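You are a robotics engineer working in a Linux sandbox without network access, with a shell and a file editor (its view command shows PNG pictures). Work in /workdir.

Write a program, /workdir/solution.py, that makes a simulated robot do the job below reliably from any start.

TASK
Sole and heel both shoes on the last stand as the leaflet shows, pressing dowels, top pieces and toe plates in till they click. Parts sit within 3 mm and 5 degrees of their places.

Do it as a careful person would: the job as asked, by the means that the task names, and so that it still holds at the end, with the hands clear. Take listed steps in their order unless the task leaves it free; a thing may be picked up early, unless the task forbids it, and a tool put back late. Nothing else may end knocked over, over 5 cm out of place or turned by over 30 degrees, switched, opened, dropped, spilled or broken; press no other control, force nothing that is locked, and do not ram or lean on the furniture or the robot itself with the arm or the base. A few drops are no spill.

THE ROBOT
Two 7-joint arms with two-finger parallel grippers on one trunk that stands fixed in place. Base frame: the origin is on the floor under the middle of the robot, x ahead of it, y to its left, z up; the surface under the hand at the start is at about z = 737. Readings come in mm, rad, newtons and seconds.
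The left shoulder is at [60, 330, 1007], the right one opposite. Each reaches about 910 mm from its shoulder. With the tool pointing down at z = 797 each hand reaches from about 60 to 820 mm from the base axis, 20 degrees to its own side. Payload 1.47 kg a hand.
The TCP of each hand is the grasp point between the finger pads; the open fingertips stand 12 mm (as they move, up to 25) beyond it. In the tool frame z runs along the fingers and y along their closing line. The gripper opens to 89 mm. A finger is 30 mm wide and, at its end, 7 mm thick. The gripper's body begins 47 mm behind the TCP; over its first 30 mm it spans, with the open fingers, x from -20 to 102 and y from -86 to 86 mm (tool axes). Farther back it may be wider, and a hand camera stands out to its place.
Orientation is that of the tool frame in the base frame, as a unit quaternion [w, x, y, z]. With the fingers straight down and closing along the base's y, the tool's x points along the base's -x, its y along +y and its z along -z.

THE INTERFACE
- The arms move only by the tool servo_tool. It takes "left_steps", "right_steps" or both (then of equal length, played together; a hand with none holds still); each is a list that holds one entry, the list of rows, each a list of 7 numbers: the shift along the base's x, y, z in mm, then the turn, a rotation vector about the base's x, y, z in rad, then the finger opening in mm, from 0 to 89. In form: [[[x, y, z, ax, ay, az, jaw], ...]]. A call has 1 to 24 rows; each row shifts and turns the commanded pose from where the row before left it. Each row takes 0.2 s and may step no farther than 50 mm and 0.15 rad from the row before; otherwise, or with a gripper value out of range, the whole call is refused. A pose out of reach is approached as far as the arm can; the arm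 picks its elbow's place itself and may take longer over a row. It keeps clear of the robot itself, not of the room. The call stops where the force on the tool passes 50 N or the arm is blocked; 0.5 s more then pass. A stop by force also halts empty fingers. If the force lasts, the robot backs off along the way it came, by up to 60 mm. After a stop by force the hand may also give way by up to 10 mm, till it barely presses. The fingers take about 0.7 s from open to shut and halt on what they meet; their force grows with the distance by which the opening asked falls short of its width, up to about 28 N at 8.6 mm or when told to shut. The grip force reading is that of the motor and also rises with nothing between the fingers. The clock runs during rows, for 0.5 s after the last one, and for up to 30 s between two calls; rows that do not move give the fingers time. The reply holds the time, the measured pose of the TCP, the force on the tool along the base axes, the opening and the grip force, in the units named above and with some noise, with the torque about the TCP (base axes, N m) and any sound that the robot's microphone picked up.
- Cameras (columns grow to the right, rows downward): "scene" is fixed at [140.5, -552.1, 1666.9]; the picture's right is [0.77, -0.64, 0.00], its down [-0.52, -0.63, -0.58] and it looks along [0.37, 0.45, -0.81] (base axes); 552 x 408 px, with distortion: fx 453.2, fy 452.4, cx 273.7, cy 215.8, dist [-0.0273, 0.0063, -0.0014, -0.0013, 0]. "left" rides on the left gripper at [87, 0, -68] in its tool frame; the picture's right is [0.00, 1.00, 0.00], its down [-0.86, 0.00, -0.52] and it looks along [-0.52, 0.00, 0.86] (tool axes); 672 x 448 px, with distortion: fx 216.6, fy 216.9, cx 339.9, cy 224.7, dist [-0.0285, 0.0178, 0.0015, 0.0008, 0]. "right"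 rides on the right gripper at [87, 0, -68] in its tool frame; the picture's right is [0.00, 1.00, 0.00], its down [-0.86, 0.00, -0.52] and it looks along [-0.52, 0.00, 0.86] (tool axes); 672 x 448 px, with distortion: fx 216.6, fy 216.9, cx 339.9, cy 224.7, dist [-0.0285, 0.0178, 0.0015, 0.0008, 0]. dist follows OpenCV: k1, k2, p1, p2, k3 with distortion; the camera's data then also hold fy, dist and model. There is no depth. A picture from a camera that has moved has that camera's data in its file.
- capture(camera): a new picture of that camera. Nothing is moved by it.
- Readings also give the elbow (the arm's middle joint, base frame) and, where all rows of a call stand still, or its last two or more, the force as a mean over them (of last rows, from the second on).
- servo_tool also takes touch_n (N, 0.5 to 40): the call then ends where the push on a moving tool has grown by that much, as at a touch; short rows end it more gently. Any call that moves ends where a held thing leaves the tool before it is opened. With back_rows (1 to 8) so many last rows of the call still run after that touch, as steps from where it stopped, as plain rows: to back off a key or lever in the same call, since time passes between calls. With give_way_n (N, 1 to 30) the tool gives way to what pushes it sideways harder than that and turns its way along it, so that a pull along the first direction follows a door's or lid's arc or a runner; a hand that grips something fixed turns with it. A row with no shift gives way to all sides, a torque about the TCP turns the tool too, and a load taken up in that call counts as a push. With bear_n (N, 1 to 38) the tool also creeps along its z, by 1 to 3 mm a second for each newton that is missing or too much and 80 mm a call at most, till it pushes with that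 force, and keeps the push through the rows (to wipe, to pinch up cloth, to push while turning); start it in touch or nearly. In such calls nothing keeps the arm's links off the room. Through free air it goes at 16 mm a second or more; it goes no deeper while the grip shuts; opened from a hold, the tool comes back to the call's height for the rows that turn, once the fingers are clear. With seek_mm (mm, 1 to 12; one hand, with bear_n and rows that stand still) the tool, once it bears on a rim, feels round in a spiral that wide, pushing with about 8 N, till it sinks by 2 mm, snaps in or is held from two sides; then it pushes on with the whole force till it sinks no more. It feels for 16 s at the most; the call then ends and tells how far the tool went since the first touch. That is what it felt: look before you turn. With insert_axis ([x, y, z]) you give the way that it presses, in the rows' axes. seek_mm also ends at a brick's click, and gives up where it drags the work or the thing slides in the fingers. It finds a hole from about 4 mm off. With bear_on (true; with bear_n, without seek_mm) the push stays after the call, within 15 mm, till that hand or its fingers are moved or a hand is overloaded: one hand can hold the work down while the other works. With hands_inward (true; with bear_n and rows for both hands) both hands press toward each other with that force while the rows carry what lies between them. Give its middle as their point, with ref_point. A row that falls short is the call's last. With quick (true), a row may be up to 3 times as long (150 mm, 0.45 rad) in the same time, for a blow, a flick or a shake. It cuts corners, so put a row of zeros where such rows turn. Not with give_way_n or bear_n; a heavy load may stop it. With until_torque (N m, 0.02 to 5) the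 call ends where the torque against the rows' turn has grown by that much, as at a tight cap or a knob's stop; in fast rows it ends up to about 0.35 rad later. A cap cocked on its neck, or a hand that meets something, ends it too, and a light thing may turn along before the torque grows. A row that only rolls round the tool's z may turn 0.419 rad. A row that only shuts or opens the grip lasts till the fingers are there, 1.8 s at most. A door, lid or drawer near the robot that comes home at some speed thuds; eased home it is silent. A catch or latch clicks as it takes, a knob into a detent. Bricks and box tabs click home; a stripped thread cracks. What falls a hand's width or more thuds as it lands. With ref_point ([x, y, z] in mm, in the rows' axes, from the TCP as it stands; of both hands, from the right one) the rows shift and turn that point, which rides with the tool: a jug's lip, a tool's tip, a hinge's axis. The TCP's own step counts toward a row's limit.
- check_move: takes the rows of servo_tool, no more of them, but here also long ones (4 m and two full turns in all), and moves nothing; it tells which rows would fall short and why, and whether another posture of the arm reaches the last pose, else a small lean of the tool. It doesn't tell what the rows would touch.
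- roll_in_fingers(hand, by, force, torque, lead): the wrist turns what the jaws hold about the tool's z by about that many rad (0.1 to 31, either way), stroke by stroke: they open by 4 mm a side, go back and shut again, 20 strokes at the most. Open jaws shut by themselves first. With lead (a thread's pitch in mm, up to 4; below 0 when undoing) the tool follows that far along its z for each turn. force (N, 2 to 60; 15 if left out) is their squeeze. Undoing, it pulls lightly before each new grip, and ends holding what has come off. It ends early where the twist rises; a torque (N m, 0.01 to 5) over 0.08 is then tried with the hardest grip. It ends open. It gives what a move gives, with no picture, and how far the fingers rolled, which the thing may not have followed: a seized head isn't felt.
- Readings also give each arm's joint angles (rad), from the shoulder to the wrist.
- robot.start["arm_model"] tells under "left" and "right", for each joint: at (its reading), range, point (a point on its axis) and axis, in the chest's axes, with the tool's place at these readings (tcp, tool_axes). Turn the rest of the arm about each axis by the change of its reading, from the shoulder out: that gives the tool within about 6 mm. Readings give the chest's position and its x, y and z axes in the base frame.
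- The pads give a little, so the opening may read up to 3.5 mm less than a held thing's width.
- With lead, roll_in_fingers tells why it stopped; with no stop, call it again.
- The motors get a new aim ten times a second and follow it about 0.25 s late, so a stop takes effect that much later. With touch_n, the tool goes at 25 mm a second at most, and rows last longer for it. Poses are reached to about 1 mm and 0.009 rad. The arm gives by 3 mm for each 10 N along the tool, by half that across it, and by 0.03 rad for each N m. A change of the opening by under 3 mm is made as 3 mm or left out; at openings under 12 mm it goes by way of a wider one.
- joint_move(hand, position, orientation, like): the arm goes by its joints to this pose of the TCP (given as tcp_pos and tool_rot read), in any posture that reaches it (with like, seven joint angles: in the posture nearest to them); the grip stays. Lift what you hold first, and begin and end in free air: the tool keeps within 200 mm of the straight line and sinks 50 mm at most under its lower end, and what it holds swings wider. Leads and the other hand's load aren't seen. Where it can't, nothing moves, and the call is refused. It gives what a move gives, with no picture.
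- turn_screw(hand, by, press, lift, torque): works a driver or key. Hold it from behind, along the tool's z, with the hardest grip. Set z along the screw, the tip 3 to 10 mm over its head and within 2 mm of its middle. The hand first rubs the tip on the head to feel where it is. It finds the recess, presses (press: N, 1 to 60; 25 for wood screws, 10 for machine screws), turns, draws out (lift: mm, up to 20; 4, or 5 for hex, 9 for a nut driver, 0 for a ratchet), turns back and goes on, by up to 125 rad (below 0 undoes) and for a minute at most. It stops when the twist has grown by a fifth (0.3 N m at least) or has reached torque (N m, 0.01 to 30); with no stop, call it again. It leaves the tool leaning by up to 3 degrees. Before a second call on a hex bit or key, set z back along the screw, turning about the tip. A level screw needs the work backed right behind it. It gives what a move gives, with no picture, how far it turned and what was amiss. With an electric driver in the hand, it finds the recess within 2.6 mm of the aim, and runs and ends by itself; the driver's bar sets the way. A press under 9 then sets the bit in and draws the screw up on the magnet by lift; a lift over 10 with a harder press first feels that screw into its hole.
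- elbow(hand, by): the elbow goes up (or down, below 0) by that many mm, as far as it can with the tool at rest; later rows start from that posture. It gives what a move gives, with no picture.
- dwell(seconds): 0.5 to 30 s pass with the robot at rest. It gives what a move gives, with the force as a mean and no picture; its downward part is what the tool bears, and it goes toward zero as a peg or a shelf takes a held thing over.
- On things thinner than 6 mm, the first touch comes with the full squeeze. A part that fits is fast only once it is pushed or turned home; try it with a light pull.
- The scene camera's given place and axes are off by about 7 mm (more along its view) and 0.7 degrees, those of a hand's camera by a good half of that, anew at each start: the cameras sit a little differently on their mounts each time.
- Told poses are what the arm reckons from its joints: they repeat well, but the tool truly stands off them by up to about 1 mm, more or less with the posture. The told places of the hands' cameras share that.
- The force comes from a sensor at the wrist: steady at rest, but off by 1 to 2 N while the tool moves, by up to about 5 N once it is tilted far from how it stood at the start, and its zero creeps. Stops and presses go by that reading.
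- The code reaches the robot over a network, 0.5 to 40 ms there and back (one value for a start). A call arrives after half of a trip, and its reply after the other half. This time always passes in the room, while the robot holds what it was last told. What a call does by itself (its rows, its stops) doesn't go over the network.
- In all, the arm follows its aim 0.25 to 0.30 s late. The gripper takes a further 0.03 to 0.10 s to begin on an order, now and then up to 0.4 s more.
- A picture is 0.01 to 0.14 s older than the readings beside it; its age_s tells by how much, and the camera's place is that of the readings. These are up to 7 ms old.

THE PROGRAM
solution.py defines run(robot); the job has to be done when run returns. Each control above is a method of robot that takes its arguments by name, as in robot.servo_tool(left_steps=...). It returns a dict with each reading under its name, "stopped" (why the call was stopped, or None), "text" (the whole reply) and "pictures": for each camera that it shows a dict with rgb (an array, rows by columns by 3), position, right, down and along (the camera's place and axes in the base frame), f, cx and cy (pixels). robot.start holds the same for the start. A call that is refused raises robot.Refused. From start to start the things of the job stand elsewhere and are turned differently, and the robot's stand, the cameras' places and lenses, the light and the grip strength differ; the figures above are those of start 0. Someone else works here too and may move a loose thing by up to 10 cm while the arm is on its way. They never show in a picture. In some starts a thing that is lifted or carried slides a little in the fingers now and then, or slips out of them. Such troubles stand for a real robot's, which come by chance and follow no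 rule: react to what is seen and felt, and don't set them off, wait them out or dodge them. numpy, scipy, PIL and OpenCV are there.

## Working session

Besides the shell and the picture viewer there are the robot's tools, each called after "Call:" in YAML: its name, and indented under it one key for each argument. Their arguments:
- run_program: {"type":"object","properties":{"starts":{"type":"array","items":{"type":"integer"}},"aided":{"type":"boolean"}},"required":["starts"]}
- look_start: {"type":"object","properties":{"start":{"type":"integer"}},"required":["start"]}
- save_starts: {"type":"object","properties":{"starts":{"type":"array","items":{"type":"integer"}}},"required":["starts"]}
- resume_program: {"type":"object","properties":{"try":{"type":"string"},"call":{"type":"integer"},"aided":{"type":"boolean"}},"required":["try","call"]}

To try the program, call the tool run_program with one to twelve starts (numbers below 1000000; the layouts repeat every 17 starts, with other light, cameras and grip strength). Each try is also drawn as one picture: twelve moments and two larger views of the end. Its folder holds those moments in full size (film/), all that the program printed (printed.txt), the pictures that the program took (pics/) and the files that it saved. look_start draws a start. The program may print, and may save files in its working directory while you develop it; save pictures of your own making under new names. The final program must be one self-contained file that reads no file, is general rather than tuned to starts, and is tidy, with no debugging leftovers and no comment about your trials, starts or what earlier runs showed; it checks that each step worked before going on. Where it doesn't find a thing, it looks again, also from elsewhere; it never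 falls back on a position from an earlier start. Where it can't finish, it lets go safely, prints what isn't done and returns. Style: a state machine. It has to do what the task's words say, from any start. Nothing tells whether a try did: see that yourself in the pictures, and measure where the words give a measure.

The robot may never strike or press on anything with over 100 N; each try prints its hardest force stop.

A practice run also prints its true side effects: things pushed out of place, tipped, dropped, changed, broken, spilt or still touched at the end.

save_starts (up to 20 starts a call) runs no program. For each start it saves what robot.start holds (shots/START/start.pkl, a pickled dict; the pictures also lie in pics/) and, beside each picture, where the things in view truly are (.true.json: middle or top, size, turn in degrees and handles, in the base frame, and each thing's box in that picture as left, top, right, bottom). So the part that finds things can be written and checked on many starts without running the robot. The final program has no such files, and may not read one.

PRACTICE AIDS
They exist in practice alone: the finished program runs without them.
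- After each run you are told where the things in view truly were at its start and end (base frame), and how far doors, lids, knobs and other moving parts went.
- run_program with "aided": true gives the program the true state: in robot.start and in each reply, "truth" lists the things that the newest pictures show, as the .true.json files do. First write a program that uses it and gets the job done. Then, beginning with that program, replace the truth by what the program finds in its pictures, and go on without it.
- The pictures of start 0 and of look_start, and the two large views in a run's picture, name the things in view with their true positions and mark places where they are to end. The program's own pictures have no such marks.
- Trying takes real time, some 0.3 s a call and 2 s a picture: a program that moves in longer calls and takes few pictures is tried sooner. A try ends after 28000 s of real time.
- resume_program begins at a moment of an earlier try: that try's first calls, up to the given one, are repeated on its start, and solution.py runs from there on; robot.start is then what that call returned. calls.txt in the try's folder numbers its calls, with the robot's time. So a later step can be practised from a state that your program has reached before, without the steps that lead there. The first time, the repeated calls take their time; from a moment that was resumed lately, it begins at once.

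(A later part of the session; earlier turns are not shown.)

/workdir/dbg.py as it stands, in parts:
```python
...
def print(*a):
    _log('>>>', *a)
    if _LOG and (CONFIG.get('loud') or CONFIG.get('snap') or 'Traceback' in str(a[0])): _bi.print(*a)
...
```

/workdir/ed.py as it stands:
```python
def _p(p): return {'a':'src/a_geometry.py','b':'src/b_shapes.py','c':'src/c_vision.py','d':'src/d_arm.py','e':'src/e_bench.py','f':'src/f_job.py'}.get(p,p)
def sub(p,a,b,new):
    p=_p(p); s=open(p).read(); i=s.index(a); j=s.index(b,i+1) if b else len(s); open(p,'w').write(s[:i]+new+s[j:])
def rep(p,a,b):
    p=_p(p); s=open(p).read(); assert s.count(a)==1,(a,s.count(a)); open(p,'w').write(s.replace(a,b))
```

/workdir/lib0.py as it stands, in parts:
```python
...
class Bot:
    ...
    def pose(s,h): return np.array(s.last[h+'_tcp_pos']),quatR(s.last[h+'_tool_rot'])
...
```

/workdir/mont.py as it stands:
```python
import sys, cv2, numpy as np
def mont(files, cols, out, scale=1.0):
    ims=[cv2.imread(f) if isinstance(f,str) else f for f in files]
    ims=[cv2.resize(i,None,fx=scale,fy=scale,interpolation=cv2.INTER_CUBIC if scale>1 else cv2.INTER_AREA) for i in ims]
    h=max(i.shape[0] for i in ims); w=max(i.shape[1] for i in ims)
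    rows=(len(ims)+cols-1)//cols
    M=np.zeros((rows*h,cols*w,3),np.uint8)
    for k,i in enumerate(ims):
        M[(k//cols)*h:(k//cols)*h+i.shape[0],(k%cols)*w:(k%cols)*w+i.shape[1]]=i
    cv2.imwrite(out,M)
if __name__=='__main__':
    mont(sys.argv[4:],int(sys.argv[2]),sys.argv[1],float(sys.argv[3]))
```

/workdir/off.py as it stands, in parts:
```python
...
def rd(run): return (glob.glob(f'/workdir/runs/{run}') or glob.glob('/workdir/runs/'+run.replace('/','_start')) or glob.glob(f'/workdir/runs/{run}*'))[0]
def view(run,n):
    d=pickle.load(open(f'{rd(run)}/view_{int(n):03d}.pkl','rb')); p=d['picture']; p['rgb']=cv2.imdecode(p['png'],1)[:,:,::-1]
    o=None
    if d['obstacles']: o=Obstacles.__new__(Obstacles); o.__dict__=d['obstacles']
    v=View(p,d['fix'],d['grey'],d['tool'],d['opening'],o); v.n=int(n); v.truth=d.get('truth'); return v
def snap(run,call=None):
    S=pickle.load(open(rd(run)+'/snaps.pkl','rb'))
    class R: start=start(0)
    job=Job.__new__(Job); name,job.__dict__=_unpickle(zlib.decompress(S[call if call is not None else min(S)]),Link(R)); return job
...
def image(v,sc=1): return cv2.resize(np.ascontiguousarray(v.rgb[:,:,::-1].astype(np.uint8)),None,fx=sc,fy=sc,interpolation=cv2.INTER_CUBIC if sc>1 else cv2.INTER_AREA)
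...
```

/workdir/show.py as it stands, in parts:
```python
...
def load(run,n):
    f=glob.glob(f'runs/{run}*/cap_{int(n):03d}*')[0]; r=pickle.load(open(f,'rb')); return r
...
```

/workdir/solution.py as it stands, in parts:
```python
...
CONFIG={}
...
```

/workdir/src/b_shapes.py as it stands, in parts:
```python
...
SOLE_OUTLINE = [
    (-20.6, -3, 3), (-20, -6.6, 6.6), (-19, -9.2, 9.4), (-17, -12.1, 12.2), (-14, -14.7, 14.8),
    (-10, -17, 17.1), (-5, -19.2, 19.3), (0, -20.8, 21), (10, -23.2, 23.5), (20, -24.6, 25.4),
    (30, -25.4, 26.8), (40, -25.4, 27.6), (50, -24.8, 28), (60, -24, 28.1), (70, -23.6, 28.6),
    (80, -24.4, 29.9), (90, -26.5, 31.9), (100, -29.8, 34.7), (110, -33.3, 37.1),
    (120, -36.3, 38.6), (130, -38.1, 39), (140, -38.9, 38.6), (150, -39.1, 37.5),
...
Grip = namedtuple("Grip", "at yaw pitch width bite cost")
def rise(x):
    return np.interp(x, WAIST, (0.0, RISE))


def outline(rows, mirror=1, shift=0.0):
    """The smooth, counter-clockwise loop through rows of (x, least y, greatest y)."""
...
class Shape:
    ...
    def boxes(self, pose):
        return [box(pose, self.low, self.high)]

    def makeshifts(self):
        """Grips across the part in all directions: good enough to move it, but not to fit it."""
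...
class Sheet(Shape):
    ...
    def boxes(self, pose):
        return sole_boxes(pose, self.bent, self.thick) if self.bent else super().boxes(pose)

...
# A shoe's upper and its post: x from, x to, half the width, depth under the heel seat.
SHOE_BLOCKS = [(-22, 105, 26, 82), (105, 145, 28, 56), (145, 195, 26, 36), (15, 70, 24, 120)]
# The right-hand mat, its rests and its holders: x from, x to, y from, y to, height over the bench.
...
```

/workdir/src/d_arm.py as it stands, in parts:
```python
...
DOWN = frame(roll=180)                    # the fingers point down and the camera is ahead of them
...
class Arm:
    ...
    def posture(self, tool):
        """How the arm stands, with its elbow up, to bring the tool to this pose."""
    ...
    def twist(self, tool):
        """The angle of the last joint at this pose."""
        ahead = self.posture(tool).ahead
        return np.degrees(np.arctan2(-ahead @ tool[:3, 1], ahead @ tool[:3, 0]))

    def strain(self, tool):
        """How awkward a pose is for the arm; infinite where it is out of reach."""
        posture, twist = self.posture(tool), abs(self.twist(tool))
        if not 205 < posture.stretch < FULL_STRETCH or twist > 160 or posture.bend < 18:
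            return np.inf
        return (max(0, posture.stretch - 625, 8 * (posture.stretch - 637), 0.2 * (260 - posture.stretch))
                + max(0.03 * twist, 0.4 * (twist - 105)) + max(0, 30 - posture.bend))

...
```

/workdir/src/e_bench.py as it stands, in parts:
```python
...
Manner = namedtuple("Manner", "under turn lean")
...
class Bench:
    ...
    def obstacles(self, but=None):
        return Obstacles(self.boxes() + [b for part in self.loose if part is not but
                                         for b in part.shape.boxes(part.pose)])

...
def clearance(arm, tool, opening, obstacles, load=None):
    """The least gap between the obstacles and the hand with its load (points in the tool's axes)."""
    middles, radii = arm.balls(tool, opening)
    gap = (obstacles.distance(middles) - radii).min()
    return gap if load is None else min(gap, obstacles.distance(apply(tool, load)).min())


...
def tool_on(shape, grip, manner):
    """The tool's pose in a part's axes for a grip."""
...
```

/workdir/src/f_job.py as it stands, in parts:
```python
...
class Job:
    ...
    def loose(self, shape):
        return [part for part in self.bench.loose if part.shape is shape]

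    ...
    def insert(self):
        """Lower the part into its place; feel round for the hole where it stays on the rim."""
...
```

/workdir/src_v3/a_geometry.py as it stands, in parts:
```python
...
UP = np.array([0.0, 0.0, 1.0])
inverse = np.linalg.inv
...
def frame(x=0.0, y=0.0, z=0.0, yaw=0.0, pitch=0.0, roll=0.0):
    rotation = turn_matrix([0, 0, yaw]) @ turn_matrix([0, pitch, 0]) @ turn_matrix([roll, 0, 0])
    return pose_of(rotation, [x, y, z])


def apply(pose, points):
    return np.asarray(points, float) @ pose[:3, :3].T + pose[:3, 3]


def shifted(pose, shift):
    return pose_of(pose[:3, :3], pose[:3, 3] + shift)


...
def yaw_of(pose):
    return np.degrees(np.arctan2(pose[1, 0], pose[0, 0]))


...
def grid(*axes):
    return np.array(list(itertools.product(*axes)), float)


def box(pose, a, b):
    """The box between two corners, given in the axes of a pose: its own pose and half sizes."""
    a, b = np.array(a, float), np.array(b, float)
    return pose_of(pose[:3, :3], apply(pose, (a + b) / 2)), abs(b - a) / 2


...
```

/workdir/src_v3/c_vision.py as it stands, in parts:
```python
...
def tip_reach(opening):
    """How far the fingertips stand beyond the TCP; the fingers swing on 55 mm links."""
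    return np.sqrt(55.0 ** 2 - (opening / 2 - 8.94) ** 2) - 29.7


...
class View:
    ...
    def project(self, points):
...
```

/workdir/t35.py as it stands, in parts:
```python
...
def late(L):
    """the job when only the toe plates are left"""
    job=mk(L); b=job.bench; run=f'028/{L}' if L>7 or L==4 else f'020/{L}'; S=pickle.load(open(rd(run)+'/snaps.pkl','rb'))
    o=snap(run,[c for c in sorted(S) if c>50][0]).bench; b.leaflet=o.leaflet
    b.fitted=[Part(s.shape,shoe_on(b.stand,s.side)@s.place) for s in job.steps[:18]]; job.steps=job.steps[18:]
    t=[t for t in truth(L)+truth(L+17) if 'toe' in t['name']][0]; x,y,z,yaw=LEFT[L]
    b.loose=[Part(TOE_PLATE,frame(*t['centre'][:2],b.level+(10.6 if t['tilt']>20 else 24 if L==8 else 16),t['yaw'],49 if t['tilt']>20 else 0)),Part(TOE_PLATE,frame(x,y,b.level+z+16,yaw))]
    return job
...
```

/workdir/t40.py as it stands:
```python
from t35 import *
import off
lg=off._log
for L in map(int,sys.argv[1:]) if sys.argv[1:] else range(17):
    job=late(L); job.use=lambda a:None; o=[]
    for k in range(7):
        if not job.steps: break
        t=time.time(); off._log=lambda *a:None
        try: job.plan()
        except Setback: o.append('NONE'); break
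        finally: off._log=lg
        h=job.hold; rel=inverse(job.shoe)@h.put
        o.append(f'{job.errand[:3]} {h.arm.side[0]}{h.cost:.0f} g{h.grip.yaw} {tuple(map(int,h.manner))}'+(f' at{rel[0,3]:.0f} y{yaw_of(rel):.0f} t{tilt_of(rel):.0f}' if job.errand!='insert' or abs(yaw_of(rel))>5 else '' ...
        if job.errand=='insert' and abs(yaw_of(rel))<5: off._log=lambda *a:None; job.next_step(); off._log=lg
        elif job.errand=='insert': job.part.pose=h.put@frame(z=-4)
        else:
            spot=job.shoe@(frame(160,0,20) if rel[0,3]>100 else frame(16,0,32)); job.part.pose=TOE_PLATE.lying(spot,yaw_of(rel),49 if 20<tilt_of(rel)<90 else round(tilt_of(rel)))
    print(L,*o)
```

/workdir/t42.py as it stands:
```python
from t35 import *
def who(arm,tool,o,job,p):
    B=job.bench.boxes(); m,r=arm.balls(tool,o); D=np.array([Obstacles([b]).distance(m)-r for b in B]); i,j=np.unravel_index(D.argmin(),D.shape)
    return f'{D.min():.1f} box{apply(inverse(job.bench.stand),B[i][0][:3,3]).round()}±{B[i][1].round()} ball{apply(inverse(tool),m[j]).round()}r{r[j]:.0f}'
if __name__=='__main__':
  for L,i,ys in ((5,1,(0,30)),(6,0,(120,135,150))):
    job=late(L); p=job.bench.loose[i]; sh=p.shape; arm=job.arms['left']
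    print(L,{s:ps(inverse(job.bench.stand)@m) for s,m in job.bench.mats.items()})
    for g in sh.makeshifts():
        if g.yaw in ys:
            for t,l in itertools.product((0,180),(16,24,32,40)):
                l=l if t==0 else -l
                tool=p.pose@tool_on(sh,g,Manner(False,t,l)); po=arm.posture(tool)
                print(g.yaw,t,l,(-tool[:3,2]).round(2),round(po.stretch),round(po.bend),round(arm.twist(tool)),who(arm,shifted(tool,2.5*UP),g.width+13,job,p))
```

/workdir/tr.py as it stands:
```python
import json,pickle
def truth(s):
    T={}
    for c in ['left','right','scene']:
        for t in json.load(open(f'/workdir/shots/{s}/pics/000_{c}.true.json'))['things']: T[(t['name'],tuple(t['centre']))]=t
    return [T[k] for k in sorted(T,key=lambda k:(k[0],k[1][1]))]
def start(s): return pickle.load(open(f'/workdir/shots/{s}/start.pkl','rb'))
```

```bash
cd /workdir && cat > bx.py <<'E'
# bx.py cols scale run n... : overlay the stand's boxes
from off import *
cols,sc,run=int(sys.argv[1]),float(sys.argv[2]),sys.argv[3]; CONFIG['old']=1
S=pickle.load(open(rd(run)+'/snaps.pkl','rb')); job=snap(run,[c for c in sorted(S) if c>50][0]); b=job.bench; b.fitted=[]; ims=[]
if 'nomat' in sys.argv: b.mats={}; b.leaflet=None; sys.argv.remove('nomat')
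for n in sys.argv[4:]:
    v=view(run,n.rstrip('-')); im=cv2.convertScaleAbs(image(v,sc),alpha=1.7)
    for P,h in b.boxes() if n[-1]!='-' else []:
        if h.max()>300: continue
        C=grid(*[(-1,1)]*3)
        for a,c in itertools.combinations(C,2):
            if abs(a-c).sum()==2:
                pts=apply(P,np.linspace(a*h,c*h,12))
                if ((pts-v.pose[:3,3])@v.pose[:3,2]).min()>20: cv2.polylines(im,[((v.project(pts)+.5)*sc).round().astype(np.int32)],False,(0,255,0),1)
    cv2.putText(im,f'{run}:{n}',(5,20),0,0.6,(0,255,255),2); ims.append(im)
mont(ims,cols,'v/a.png')
E
grep -n "locate dowel" runs/028_start4/log.txt | cut -c1-60 | tr '\n' ' '; python3 - <<'E'
import sys; sys.path.insert(0,'/workdir')
from off import *
CONFIG['old']=1
for run,rng in (('028/4',range(40,100)),):
    S=pickle.load(open(rd(run)+'/snaps.pkl','rb')); st=snap(run,[c for c in sorted(S) if c>50][0]).bench.stand
    print([(n,*map(int,apply(inverse(st),view(run,n).pose[:3,3]))) for n in rng if apply(inverse(st),view(run,n).pose[:3,3])[2]<70])
E
```

```text
46:  locate dowel v[7, 8] 0.9s [598.12 370.19 758.83] yaw 1. 86:  locate dowel v[13, 14] 10.2s [ 545.81 -457.5   758.13]  396:  locate dowel v[40, 41] 0.1s 403:  locate dowel v[42, 43] 0.4s 410:  locate dowel v[44, 45] 0.5s 426:  locate dowel v[46, 47] 0.2s 433:  locate dowel v[48, 49] 0.8s 441:  locate dowel v[50, 51] 1.1s 449:  locate dowel v[52, 53] 1.3s 458:  locate dowel v[54, 55] 0.2s 465:  locate dowel v[56, 57] 0.1s 473:  locate dowel v[58, 59] 2.3s 482:  locate dowel v[60, 61] 0.0s 492:  locate dowel v[62, 63] 0.3s 500:  locate dowel v[64, 65] 0.2s 509:  locate dowel v[66, 67] 1.4s 517:  locate dowel v[68, 69] 1.2s 524:  locate dowel v[70, 71] 0.8s 531:  locate dowel v[72, 73] 2.6s [412.97  23.94 857.59] yaw 595:  locate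 dowel v[77, 78] 0.3s 604:  locate dowel v[79, 80] 0.3s 611:  locate dowel v[81, 82] 0.1s 619:  locate dowel v[83, 84] 0.2s [597.93 369.95 757.05] yaw 629:  locate dowel v[85, 86] 0.3s 636:  locate dowel v[87, 88] 0.7s 645:  locate dowel v[89, 90] 1.1s 654:  locate dowel v[91, 92] 1.4s 664:  locate dowel v[93, 94] 0.2s [597.18 370.58 759.75] yaw 671:  locate dowel v[95, 96] 0.0s 680:  locate dowel v[97, 98] 2.2s 689:  locate dowel v[99, 100] 0.0s 699:  locate dowel v[101, 102] 0.3s 707:  locate dowel v[103, 104] 0.1s 716:  locate dowel v[105, 106] 1.3s 724:  locate dowel v[107, 108] 0.7s 731:  locate dowel v[109, 110] 0.7s 738:  locate dowel v[111, 112] 1.7s [400.39  30.39 868.38] y >>> [(42, -145, 13, 63), (43, -146, 109, 11), (45, -211, 133, 68), (50, 75, 261, 28), (51, 184, 260, 30), (52, 72, -264, 25), (53, 187, -262, 28), (71, 341, -55, 66), (75, 87, -58, 61), (79, -149, 14, 14), (80, -150, 110, 11), (82, -215, 134, 67), (89, 74, 262, 27), (90, 183, 260, 30), (91, 72, -264, 24), (92, 187, -262, 29)]
```

```bash
cd /workdir && python3 bx.py 2 2 028/4 nomat 79 50 80 51 && python3 - <<'E'
import cv2,numpy as np
im=cv2.imread('/workdir/v/a.png'); H,W=im.shape[0]//2,im.shape[1]//2
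T=[im[r*H:(r+1)*H,c*W:(c+1)*W][100:760,330:1030] for r in (0,1) for c in (0,1)]
cv2.imwrite('/workdir/v/a.png',np.vstack([np.hstack(T[:2]),np.hstack(T[2:])]))
E
```

```text
(no output)
```

View /workdir/v/a.png

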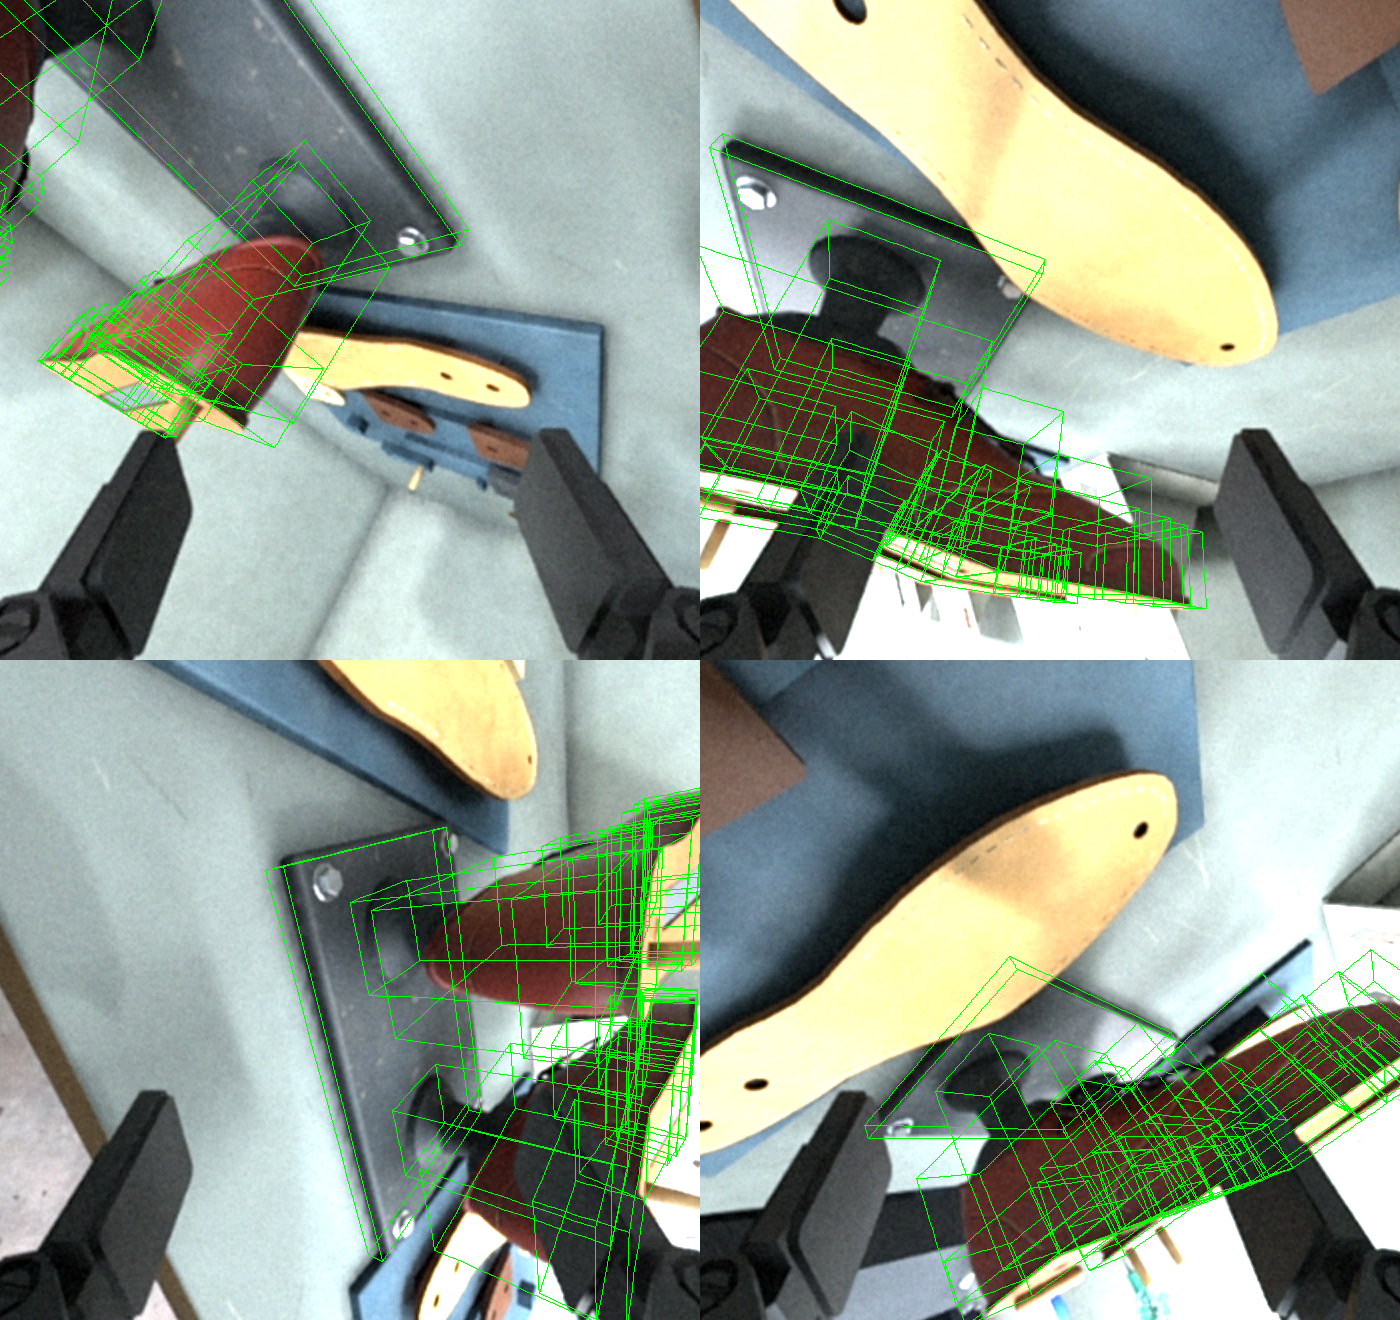

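```bash
cd /workdir && python3 - <<'E'
from ed import *
rep('b','SHOE_BLOCKS = [(-22, 105, 26, 82), (105, 145, 28, 56), (145, 195, 26, 36), (15, 70, 24, 120)]',
 'SHOE_BLOCKS = [(-22, 140, 26, 52), (-16, 100, 18, 80), (140, 190, 24, 34), (26, 58, 16, 120)]')
E
cat > t43.py <<'E'
from t42 import *
job=late(6); p=job.bench.loose[0]; sh=p.shape; arm=job.arms['left']
for g in sh.makeshifts():
    if g.yaw in (0,15,150,165):
        for t,l in itertools.product((0,180),(-24,-20,-16,16,20,24)):
            tool=p.pose@tool_on(sh,g,Manner(False,t,l)); po=arm.posture(tool)
            if po.stretch<670: print(g.yaw,t,l,(-tool[:3,2]).round(2),round(po.stretch),round(po.bend),round(arm.twist(tool)),who(arm,shifted(tool,2.5*UP),g.width+13,job,p))
E
python3 t43.py; python3 t40.py 5
```

```text
>>> 0 0 -24 [-0.4   0.06  0.91] 624 36 -12 -23.9 box[218. -65.  -1.]±[ 6. 20. 16.] ball[ -0.  16. -98.]r33
>>> 0 0 -20 [-0.34  0.05  0.94] 638 46 -11 -20.6 box[218. -65.  -1.]±[ 6. 20. 16.] ball[ -0.  16. -98.]r33
>>> 0 0 -16 [-0.27  0.04  0.96] 652 60 -9 -15.4 box[218. -65.  -1.]±[ 6. 20. 16.] ball[  0.  16. -98.]r33
>>> 0 180 16 [-0.27  0.04  0.96] 652 60 171 -15.4 box[218. -65.  -1.]±[ 6. 20. 16.] ball[  0. -16. -98.]r33
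>>> 0 180 20 [-0.34  0.05  0.94] 638 46 169 -20.6 box[218. -65.  -1.]±[ 6. 20. 16.] ball[ -0. -16. -98.]r33
>>> 0 180 24 [-0.4   0.06  0.91] 624 36 168 -23.9 box[218. -65.  -1.]±[ 6. 20. 16.] ball[  0. -16. -98.]r33
>>> 15 0 -24 [-0.4  -0.04  0.91] 638 44 -33 -24.4 box[218. -65.  18.]±[ 6. 20.  2.] ball[   0.   10. -125.]r36
>>> 15 0 -20 [-0.34 -0.04  0.94] 650 57 -29 -21.2 box[205. -64.  -1.]±[ 7. 26. 16.] ball[ -43.    6. -108.]r19
>>> 15 0 -16 [-0.27 -0.03  0.96] 664 62 -27 -21.1 box[205. -64.  -1.]±[ 7. 26. 16.] ball[ -43.    6. -108.]r19
>>> 15 180 16 [-0.27 -0.03  0.96] 664 62 153 -28.3 box[165. -60. -22.]±[25. 24. 12.] ball[ 86.  -8. -84.]r22
>>> 15 180 20 [-0.34 -0.04  0.94] 650 57 151 -22.3 box[165. -60. -22.]±[25. 24. 12.] ball[ 86.  -8. -84.]r22
>>> 15 180 24 [-0.4  -0.04  0.91] 638 44 147 -24.4 box[218. -65.  18.]±[ 6. 20.  2.] ball[   0.  -10. -125.]r36
>>> 150 0 16 [-0.21  0.17  0.96] 652 62 -154 -22.6 box[165.  60. -22.]±[25. 24. 12.] ball[ 86.  -8. -84.]r22
>>> 150 0 20 [-0.27  0.22  0.94] 639 48 -150 -22.0 box[165.  60. -22.]±[25. 24. 12.] ball[ 86.  -8. -84.]r22
>>> 150 0 24 [-0.32  0.26  0.91] 626 39 -146 -14.6 box[165.  60. -22.]±[25. 24. 12.] ball[ 86.  -8. -84.]r22
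>>> 150 180 -24 [-0.32  0.26  0.91] 626 39 34 -12.5 box[205.  64.  -1.]±[ 7. 26. 16.] ball[ -43.   -6. -108.]r19
>>> 150 180 -20 [-0.27  0.22  0.94] 639 48 30 -14.5 box[218. -65.  -1.]±[ 6. 20. 16.] ball[  0.  24. -72.]r30
>>> 150 180 -16 [-0.21  0.17  0.96] 652 62 26 -14.8 box[218. -65.  -1.]±[ 6. 20. 16.] ball[  0.  24. -72.]r30
>>> 165 0 16 [-0.25  0.11  0.96] 645 55 -171 -18.2 box[218. -65.  -1.]±[ 6. 20. 16.] ball[  0. -24. -72.]r30
>>> 165 0 20 [-0.31  0.14  0.94] 631 43 -170 -20.7 box[218. -65.  -1.]±[ 6. 20. 16.] ball[ -0. -24. -72.]r30
>>> 165 0 24 [-0.37  0.17  0.91] 617 34 -168 -20.9 box[218. -65.  -1.]±[ 6. 20. 16.] ball[ -0. -24. -72.]r30
>>> 165 180 -24 [-0.37  0.17  0.91] 617 34 12 -20.9 box[218. -65.  -1.]±[ 6. 20. 16.] ball[  0.  24. -72.]r30
>>> 165 180 -20 [-0.31  0.14  0.94] 631 43 10 -20.7 box[218. -65.  -1.]±[ 6. 20. 16.] ball[  0.  24. -72.]r30
>>> 165 180 -16 [-0.25  0.11  0.96] 645 55 9 -18.2 box[218. -65.  -1.]±[ 6. 20. 16.] ball[  0.  24. -72.]r30
>>> 5 ins r81 g0 (0, 180, 0) 0s | ins l125 g0 (0, 0, -40) 0s |
```

```bash
cd /workdir && cat > t44.py <<'E'
from t42 import *
job=late(6); p=job.bench.loose[0]; sh=p.shape; ob=job.bench.obstacles(p); R=[]
for arm in job.arms.values():
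  for g in sh.makeshifts():
    for t,l,off_ in itertools.product((0,180),range(-72,73,2),(-16,-8,0,8,16)):
        g2=g._replace(at=tuple(np.array(g.at)+off_*frame(yaw=g.yaw)[:3,1]))
        tool=p.pose@tool_on(sh,g2,Manner(False,t,l)); po=arm.posture(tool)
        if arm.strain(tool)<np.inf:
            c=min(clearance(arm,shifted(tool,2.5*UP),o,ob) for o in (g.width+13,g.width))
            R.append((-round(c,1),arm.side,g.yaw,t,l,off_,round(po.stretch),round(po.bend),round(arm.twist(tool)),tool,g))
R.sort(key=lambda r:r[0]); seen=set()
for r in R:
    k=(r[2],r[3],abs(r[5]),abs(r[4])>40)
    if k not in seen and r[0]<7: seen.add(k); print(*r[:-2],who(job.arms[r[1]],shifted(r[-2],2.5*UP),r[-1].width+13,job,p))
E
python3 t44.py; python3 - <<'E'
import sys; sys.path.insert(0,'/workdir')
from tr import *
for s in (6,23):
    print(s,[(t['centre'],t['yaw'],t['tilt']) for t in truth(s) if 'toe' in t['name']],[(t['centre'],t['yaw']) for t in truth(s) if 'pale' in t['name']])
E
```

```text
>>> 1.1 left 120 180 -72 -8 622 40 126 -1.1 box[218.  65.  18.]±[ 6. 20.  2.] ball[ 86.   8. -84.]r22
>>> 1.3 left 120 180 -72 0 625 40 125 -1.3 box[218.  65.  -1.]±[ 6. 20. 16.] ball[   0.   10. -125.]r36
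>>> 4.1 left 120 180 -70 -16 619 41 125 -4.1 box[218.  65.  18.]±[ 6. 20.  2.] ball[ 86.   8. -84.]r22
>>> 5.2 right 75 0 -72 16 642 23 -120 -5.2 box[  87. -286. -130.]±[155. 155.  14.] ball[-43.   6. -92.]r19
6 [([818.0, 100.0, 746.0], 81.0, 0)] [([758.0, -160.0, 759.0], 1.0), ([717.0, 411.0, 759.0], 9.0)]
23 [([818.0, 100.0, 742.0], 81.0, 0)] [([758.0, -160.0, 755.0], 1.0), ([717.0, 411.0, 755.0], 9.0)]
```

```bash
cd /workdir && cat > t44.py <<'E'
from t42 import *
import off
job=late(6); p=job.bench.loose[0]; sh=p.shape; R=[]
arm=job.arms['left']
def mg(yaw,o):
    line=frame(yaw=yaw)[:3,0]; al=sh.cloud@line; a,b=(sh.cloud[abs(al-e)<.3].mean(0)*[1,1,0] for e in (al.min(),al.max()))
    return Grip(tuple((a+b)/2+o*frame(yaw=yaw)[:3,1]),yaw,0,np.ptp(al),6.0,0)
ob=job.bench.obstacles(p)
for lim in (644,648):
  print('lim',lim,'cols yaw 100..180')
  for l in range(12,77,4):
    row=''
    for yaw in range(100,181,4):
        best=-99
        for t,o in itertools.product((0,180),(-10,0,10)):
            g=mg(yaw,o); tool=p.pose@tool_on(sh,g,Manner(False,t,l if t==0 else -l)); po=arm.posture(tool)
            if po.stretch<lim and abs(arm.twist(tool))<165: best=max(best,clearance(arm,shifted(tool,2.5*UP),g.width+10,ob))
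        row+=f'{best:4.0f}' if best>-99 else '   .'
    print(f'{l:3d}',row)
E
python3 t44.py
```

```text
>>> lim 644 cols yaw 100..180
>>>  12    .   .   .   .   .   .   .   .   .   .   .   .   .   .   .   .   .   .   .   .   .
>>>  16    .   .   .   .   .   .   .   .   .   .   .   .   . -14 -16 -18 -20 -23 -19 -21 -23
>>>  20    .   .   .   .   .   .   .   .   . -16 -16 -12 -14 -13 -15 -14 -15 -17 -18 -19 -21
>>>  24    .   .   .   .   .   .   . -12 -19 -12 -11 -12 -14 -14 -16 -18 -18 -19 -20 -22 -18
>>>  28    .   .   .   .   .   . -14 -11  -8  -9 -10 -11 -13 -15 -17 -17 -18 -20 -23 -23 -23
>>>  32    .   .   .   .   . -20 -13  -8 -11 -11 -11 -11 -11 -12 -15 -17 -19 -21 -23 -25 -24
>>>  36    .   .   .   .   . -19 -15 -18 -20 -20 -20 -20 -19 -19 -19 -17 -17 -18 -20 -24 -28
>>>  40    .   .   .   . -18 -18 -22 -26 -29 -29 -28 -28 -28 -28 -28 -26 -26 -25 -27 -29 -29
>>>  44    .   .   .   . -18 -23 -28 -34 -36 -36 -36 -36 -36 -36 -36 -35 -37 -39 -45 -50 -44
>>>  48    .   .   .   . -19 -25 -32 -39 -41 -41 -41 -40 -41 -41 -40 -49 -51 -53 -58 -62 -55
>>>  52    .   .   . -16 -20 -27 -35 -38 -42 -42 -42 -41 -42 -40 -47 -48 -61 -62 -63 -60 -56
>>>  56    .   .   . -17 -22 -29 -37 -37 -37 -40 -43 -43 -43 -46 -52 -55 -52 -49 -45 -39 -29
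>>>  60    .   .   . -16 -21 -28 -29 -29 -36 -40 -42 -46 -46 -54 -46 -46 -46 -43 -45 -41 -30
>>>  64    .   .   . -10 -16 -19 -20 -24 -30 -35 -37 -37 -42 -49 -44 -44 -43 -43 -43 -40 -31
>>>  68    .   .   .  -3  -7  -9 -11 -19 -24 -28 -28 -32 -39 -41 -42 -51 -53 -50 -48 -45 -35
>>>  72    .   .   .   .   2  -1  -6 -11 -17 -18 -22 -25 -30 -36 -44 -49 -56 -58 -50 -53 -43
>>>  76    .   .   .   .  -6  -6  -6  -8 -15 -17 -19 -18 -27 -35 -42 -45 -52 -52 -56 -54 -52
>>> lim 648 cols yaw 100..180
>>>  12    .   .   .   .   .   .   .   .   .   .   .   .   .   .   .   .   .   . -23 -23   .
>>>  16    .   .   .   .   .   .   .   .   .   .   . -10 -12 -14 -16 -17 -18 -18 -19 -21 -23
>>>  20    .   .   .   .   .   .   .   . -14 -16 -10 -12 -14 -13 -14 -14 -15 -17 -18 -19 -13
>>>  24    .   .   .   .   .   .   . -12 -11 -10 -11 -12 -14 -14 -16 -18 -18 -19 -20 -22 -18
>>>  28    .   .   .   .   . -12  -4  -7  -8  -9 -10 -11 -13 -15 -17 -17 -18 -20 -23 -23 -23
>>>  32    .   .   .   .   . -12  -6  -8 -11 -11 -11 -11 -11 -12 -15 -17 -19 -21 -23 -25 -24
>>>  36    .   .   .   . -15 -11 -15 -18 -20 -20 -20 -20 -19 -19 -19 -17 -17 -18 -20 -24 -28
>>>  40    .   .   .   . -14 -18 -22 -26 -29 -29 -28 -28 -28 -28 -28 -26 -26 -25 -27 -29 -29
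>>>  44    .   .   . -15 -18 -23 -28 -34 -36 -36 -36 -36 -36 -36 -36 -35 -37 -39 -45 -50 -44
>>>  48    .   .   . -14 -19 -25 -32 -39 -41 -41 -41 -40 -41 -41 -40 -49 -51 -53 -58 -62 -55
>>>  52    .   .   . -15 -20 -27 -35 -38 -42 -42 -42 -41 -42 -40 -47 -48 -61 -62 -63 -60 -56
>>>  56    .   .   . -15 -22 -29 -37 -37 -37 -40 -43 -43 -43 -46 -52 -55 -52 -49 -45 -39 -29
>>>  60    .   .   . -14 -21 -28 -29 -29 -36 -40 -42 -46 -46 -54 -46 -46 -46 -43 -45 -41 -30
>>>  64    .   .   . -10 -16 -19 -20 -24 -30 -35 -37 -37 -42 -49 -44 -44 -43 -43 -43 -40 -31
>>>  68    .   .   .  -3  -7  -9 -11 -19 -24 -28 -28 -32 -39 -41 -42 -51 -53 -50 -48 -45 -35
>>>  72    .   .   .   3   2  -1  -6 -11 -17 -18 -22 -25 -30 -36 -44 -49 -56 -58 -50 -53 -43
>>>  76    .   .   .   .  -6  -6  -6  -8 -15 -17 -19 -18 -27 -35 -42 -45 -52 -52 -56 -54 -52
```

```bash
cd /workdir && cat > t44.py <<'E'
from t42 import *
import off
job=late(6); p=job.bench.loose[0]; sh=p.shape; R=[]
arm=job.arms['left']
def mg(yaw,o,ac):
    line=frame(yaw=yaw)[:3,0]; al=sh.cloud@line; a,b=(sh.cloud[abs(al-e)<.3].mean(0)*[1,1,0] for e in (al.min(),al.max()))
    ac=ac*(78-np.ptp(al))/2
    return Grip(tuple((a+b)/2+o*frame(yaw=yaw)[:3,1]+ac*line),yaw,0,np.ptp(al),15.0,0)
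ob=job.bench.obstacles(p)
for O in ((0,),(-10,0,10)):
  print('offs',O,'cols yaw 90..180')
  for l in range(12,61,4):
    row=''
    for yaw in range(90,181,5):
        best=-99
        for t,o,ac in itertools.product((0,180),O,(-1,1)):
            g=mg(yaw,o,ac); tool=p.pose@tool_on(sh,g,Manner(False,t,l if t==0 else -l)); po=arm.posture(tool)
            if arm.strain(tool)<np.inf: best=max(best,min(clearance(arm,shifted(tool,12*UP if 0 else 2.5*UP),w,ob) for w in (g.width,86)))
        row+=f'{best:4.0f}' if best>-99 else '   .'
    print(f'{l:3d}',row)
E
python3 t44.py
```

```text
>>> offs (0,) cols yaw 90..180
>>>  12    .   .   .   .   .   .   .   .   .   .   .   .   .   .   .   .   .   .   .
>>>  16    .   .   .   .   .   .   .   .   .   . -22 -26 -28 -30 -34 -37 -13 -14  -7
>>>  20    .   .   .   .   .   .   . -20 -20 -20 -21 -23 -15 -19 -17 -20 -16 -20 -13
>>>  24    .   .   .   .   .   . -16 -16 -19 -19 -13 -16 -16 -16 -17 -22 -22 -22 -14
>>>  28    .   .   .   .   . -16 -17 -16 -18 -10 -14 -17 -19 -22 -25 -25 -27 -27 -20
>>>  32    .   .   .   .   . -22 -25 -24 -12 -17 -21 -21 -22 -28 -31   .   .   . -38
>>>  36    .   .   .   . -27 -28 -31 -31 -17 -23 -29 -30 -31 -35   .   .   .   .   .
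>>>  40    .   .   .   . -28 -35 -38 -13 -21 -30 -37 -37 -37   .   .   .   .   .   .
>>>  44    .   .   .   . -29 -37 -40 -16 -25 -34 -40 -40   .   .   .   .   .   .   .
>>>  48    .   .   .   . -30 -38 -46 -18 -28 -38 -41 -44   .   .   .   .   .   .   .
>>>  52    .   .   .   . -30 -37 -13 -20 -31 -40 -41   .   .   .   .   .   .   .   .
>>>  56    .   .   .   . -26 -35 -10 -20 -30 -35 -43   .   .   .   .   .   .   .   .
>>>  60    .   .   .   . -22 -30  -8 -18 -27 -32   .   .   .   .   .   .   .   .   .
>>> offs (-10, 0, 10) cols yaw 90..180
>>>  12    .   .   .   .   .   .   .   .   .   .   .   .   . -31 -33   .   . -16   .
>>>  16    .   .   .   .   .   .   .   . -21 -21 -21 -23 -26 -21 -19 -21 -13 -14  -7
>>>  20    .   .   .   .   .   . -17 -16 -20 -20 -20 -20 -15 -18 -11 -13 -12 -12  -5
>>>  24    .   .   .   .   . -16 -16 -16 -16 -12 -13 -16 -13 -16 -15 -19 -15 -19 -11
>>>  28    .   .   .   .   . -16 -13 -16 -14 -10  -9 -12 -14 -15 -16 -19 -18 -20 -13
>>>  32    .   .   .   . -28 -19 -20 -19 -12 -12 -17 -21 -22 -22 -23 -23   .   . -18
>>>  36    .   .   .   . -27 -26 -30 -14 -12 -19 -25 -25 -25 -30   .   .   .   .   .
>>>  40    .   .   .   . -24 -31 -38 -13 -17 -25 -33 -34 -37   .   .   . -38   .   .
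>>>  44    .   .   .   . -28 -33 -11 -15 -22 -29 -38 -40 -40   .   .   .   .   .   .
>>>  48    .   .   .   . -29 -36 -14 -18 -28 -36 -41 -42   .   .   .   .   .   .   .
>>>  52    .   .   .   . -29 -36 -13 -20 -28 -36 -40   .   .   .   .   .   .   .   .
>>>  56    .   .   .   . -26 -28 -10 -19 -28 -31 -35   .   .   .   .   .   .   .   .
>>>  60    .   .   .   . -19 -22  -8 -17 -20 -27   .   .   .   .   .   .   .   .   .
```

```bash
cd /workdir && cat > t45.py <<'E'
from t42 import *
import off
from scipy.optimize import minimize
job=late(6); p=job.bench.loose[0]; sh=p.shape; arm=job.arms['left']
def fine(pose, mirror, depth):
    loop, cuts, boxes = outline(SOLE_OUTLINE, mirror), (-21, 51, 88, 105, 125, 160,170,180,187, 194,200,205,210,214,217,220,222,223.5, 224.4), []
    for a, b in zip(cuts, cuts[1:]):
        y = loop[(loop[:, 0] >= a) & (loop[:, 0] <= b), 1]
        slope = np.degrees(np.arctan2(rise(b) - rise(a), b - a))
        boxes.append(box(pose @ frame(a, 0, rise(a), pitch=-slope), (0, y.min(), 0), (b - a, y.max(), -min(depth,np.interp(a,(190,212,224),(32,27,12))))))
    return boxes
if 'fine' in sys.argv: off.sole_boxes=fine
ob=job.bench.obstacles(p); C=apply(p.pose,sh.corners)
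def tl(x):
    yaw,lean,roll,u,w=x
    R=frame(yaw=yaw)@frame(roll=roll)@frame(pitch=lean)@DOWN
    c=apply(inverse(R),C); a,b=(c[abs(c[:,1]-e)<.3].mean(0) for e in (c[:,1].min(),c[:,1].max())); wd=b[1]-a[1]
    return R@frame((a[0]+b[0])/2+u,(a[1]+b[1])/2,max(a[2],b[2])-tip_reach(wd)+w),wd,abs(a[0]-b[0])/2
def f(x,RM):
    t,wd,hs=tl(x); po=arm.posture(t)
    pen=max(0,po.stretch-645)+max(0,abs(x[2])-RM)+max(0,abs(x[3])+hs-13)+max(0,2-x[4])+max(0,x[4]-20)+max(0,abs(arm.twist(t))-160)
    return 3*pen-min(clearance(arm,t,o,ob) for o in (wd,wd+10))
rng=np.random.default_rng(0)
for RM in (0,10,25):
    R=[]
    X=np.c_[rng.uniform(-180,180,3000),rng.uniform(-75,75,3000),rng.uniform(-RM,RM,3000),rng.uniform(-8,8,3000),np.full(3000,3)]
    for x in sorted(X,key=lambda x:f(x,RM))[:14]:
        r=minimize(f,x,args=(RM,),method='Nelder-Mead',options=dict(maxfev=400,initial_simplex=x+np.r_[np.zeros((1,5)),4*np.eye(5)])); R.append((r.fun,r.x))
    print('roll',RM); seen=set()
    for v,x in sorted(R,key=lambda r:r[0]):
        k=(round(x[0]/30),round(x[1]/30))
        if k in seen: continue
        seen.add(k); t,wd,_=tl(x); print(round(-v,1),x.round(),'rel',round(x[0]+90-yaw_of(p.pose))%180,round(wd),round(arm.posture(t).stretch),who(arm,t,wd+10,job,p))
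E
time python3 t45.py fine
```

```text
>>> roll 0
>>> 7.6 [-77. -68.  -0.  12.   2.] rel 112 40 645 7.6 box[ 300.   -0. -224.]±[ 500. 1000.  100.] ball[-43.  -6. -92.]r19
>>> -0.3 [121.  25.   0.  -7.   7.] rel 130 37 645 -0.3 box[218.  65.  18.]±[ 2. 16.  2.] ball[  -0.    0. -150.]r40
>>> roll 10
>>> 7.7 [-78. -68.   3.  12.   2.] rel 111 40 645 7.7 box[212.  65.   1.]±[ 2. 21. 14.] ball[  -0.   10. -125.]r36
>>> 5.5 [102.  23.  -9. -11.   2.] rel 111 40 645 5.5 box[223. -66.   8.]±[ 1. 11.  7.] ball[-43.  -6. -92.]r19
>>> 5.0 [108.  24.  -6.  -9.   3.] rel 117 39 645 5.0 box[212.  65.  18.]±[ 2. 21.  2.] ball[  -0.    0. -150.]r40
>>> -0.2 [-64. -20.   6.   8.   8.] rel 125 38 645 -0.2 box[212.  65.   1.]±[ 2. 21. 14.] ball[ -43.    6. -108.]r19
>>> roll 25
>>> 7.6 [-77. -68.   0.  11.   2.] rel 112 40 645 7.6 box[ 300.   -0. -224.]±[ 500. 1000.  100.] ball[-43.   6. -92.]r19
>>> 7.3 [-75. -68.  -5.  12.   2.] rel 114 40 645 7.3 box[ 300.   -0. -224.]±[ 500. 1000.  100.] ball[-43.  -6. -92.]r19
>>> 3.2 [ -7. -18.  -9.   3.   2.] rel 2 22 645 3.2 box[ 300.   -0. -224.]±[ 500. 1000.  100.] ball[-13. -21.  23.]r2
>>> 3.1 [113.  24.  -4.  -9.   6.] rel 122 38 645 3.1 box[216.  65.  18.]±[ 2. 19.  2.] ball[   0.    0. -150.]r40
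>>> -1.5 [-64. -17.   7.   1.   6.] rel 125 38 645 -1.5 box[212.  65.   1.]±[ 2. 21. 14.] ball[ -43.    6. -108.]r19
>>> -2.0 [ 37.  -2. -21.   6.   2.] rel 46 35 645 -2.0 box[212. -65.   1.]±[ 2. 21. 14.] ball[-43.   6. -92.]r19
>>> -3.1 [ 76.  16. -17.   0.   2.] rel 85 39 645 -2.9 box[216. -65.   3.]±[ 2. 19. 12.] ball[-43.  -6. -92.]r19
>>> -3.4 [ 65.   7. -19.  11.   2.] rel 74 39 645 -3.4 box[ 300.   -0. -224.]±[ 500. 1000.  100.] ball[ 13. -30.  21.]r2
real	1m3.072s
user	1m2.737s
sys	0m0.068s
```

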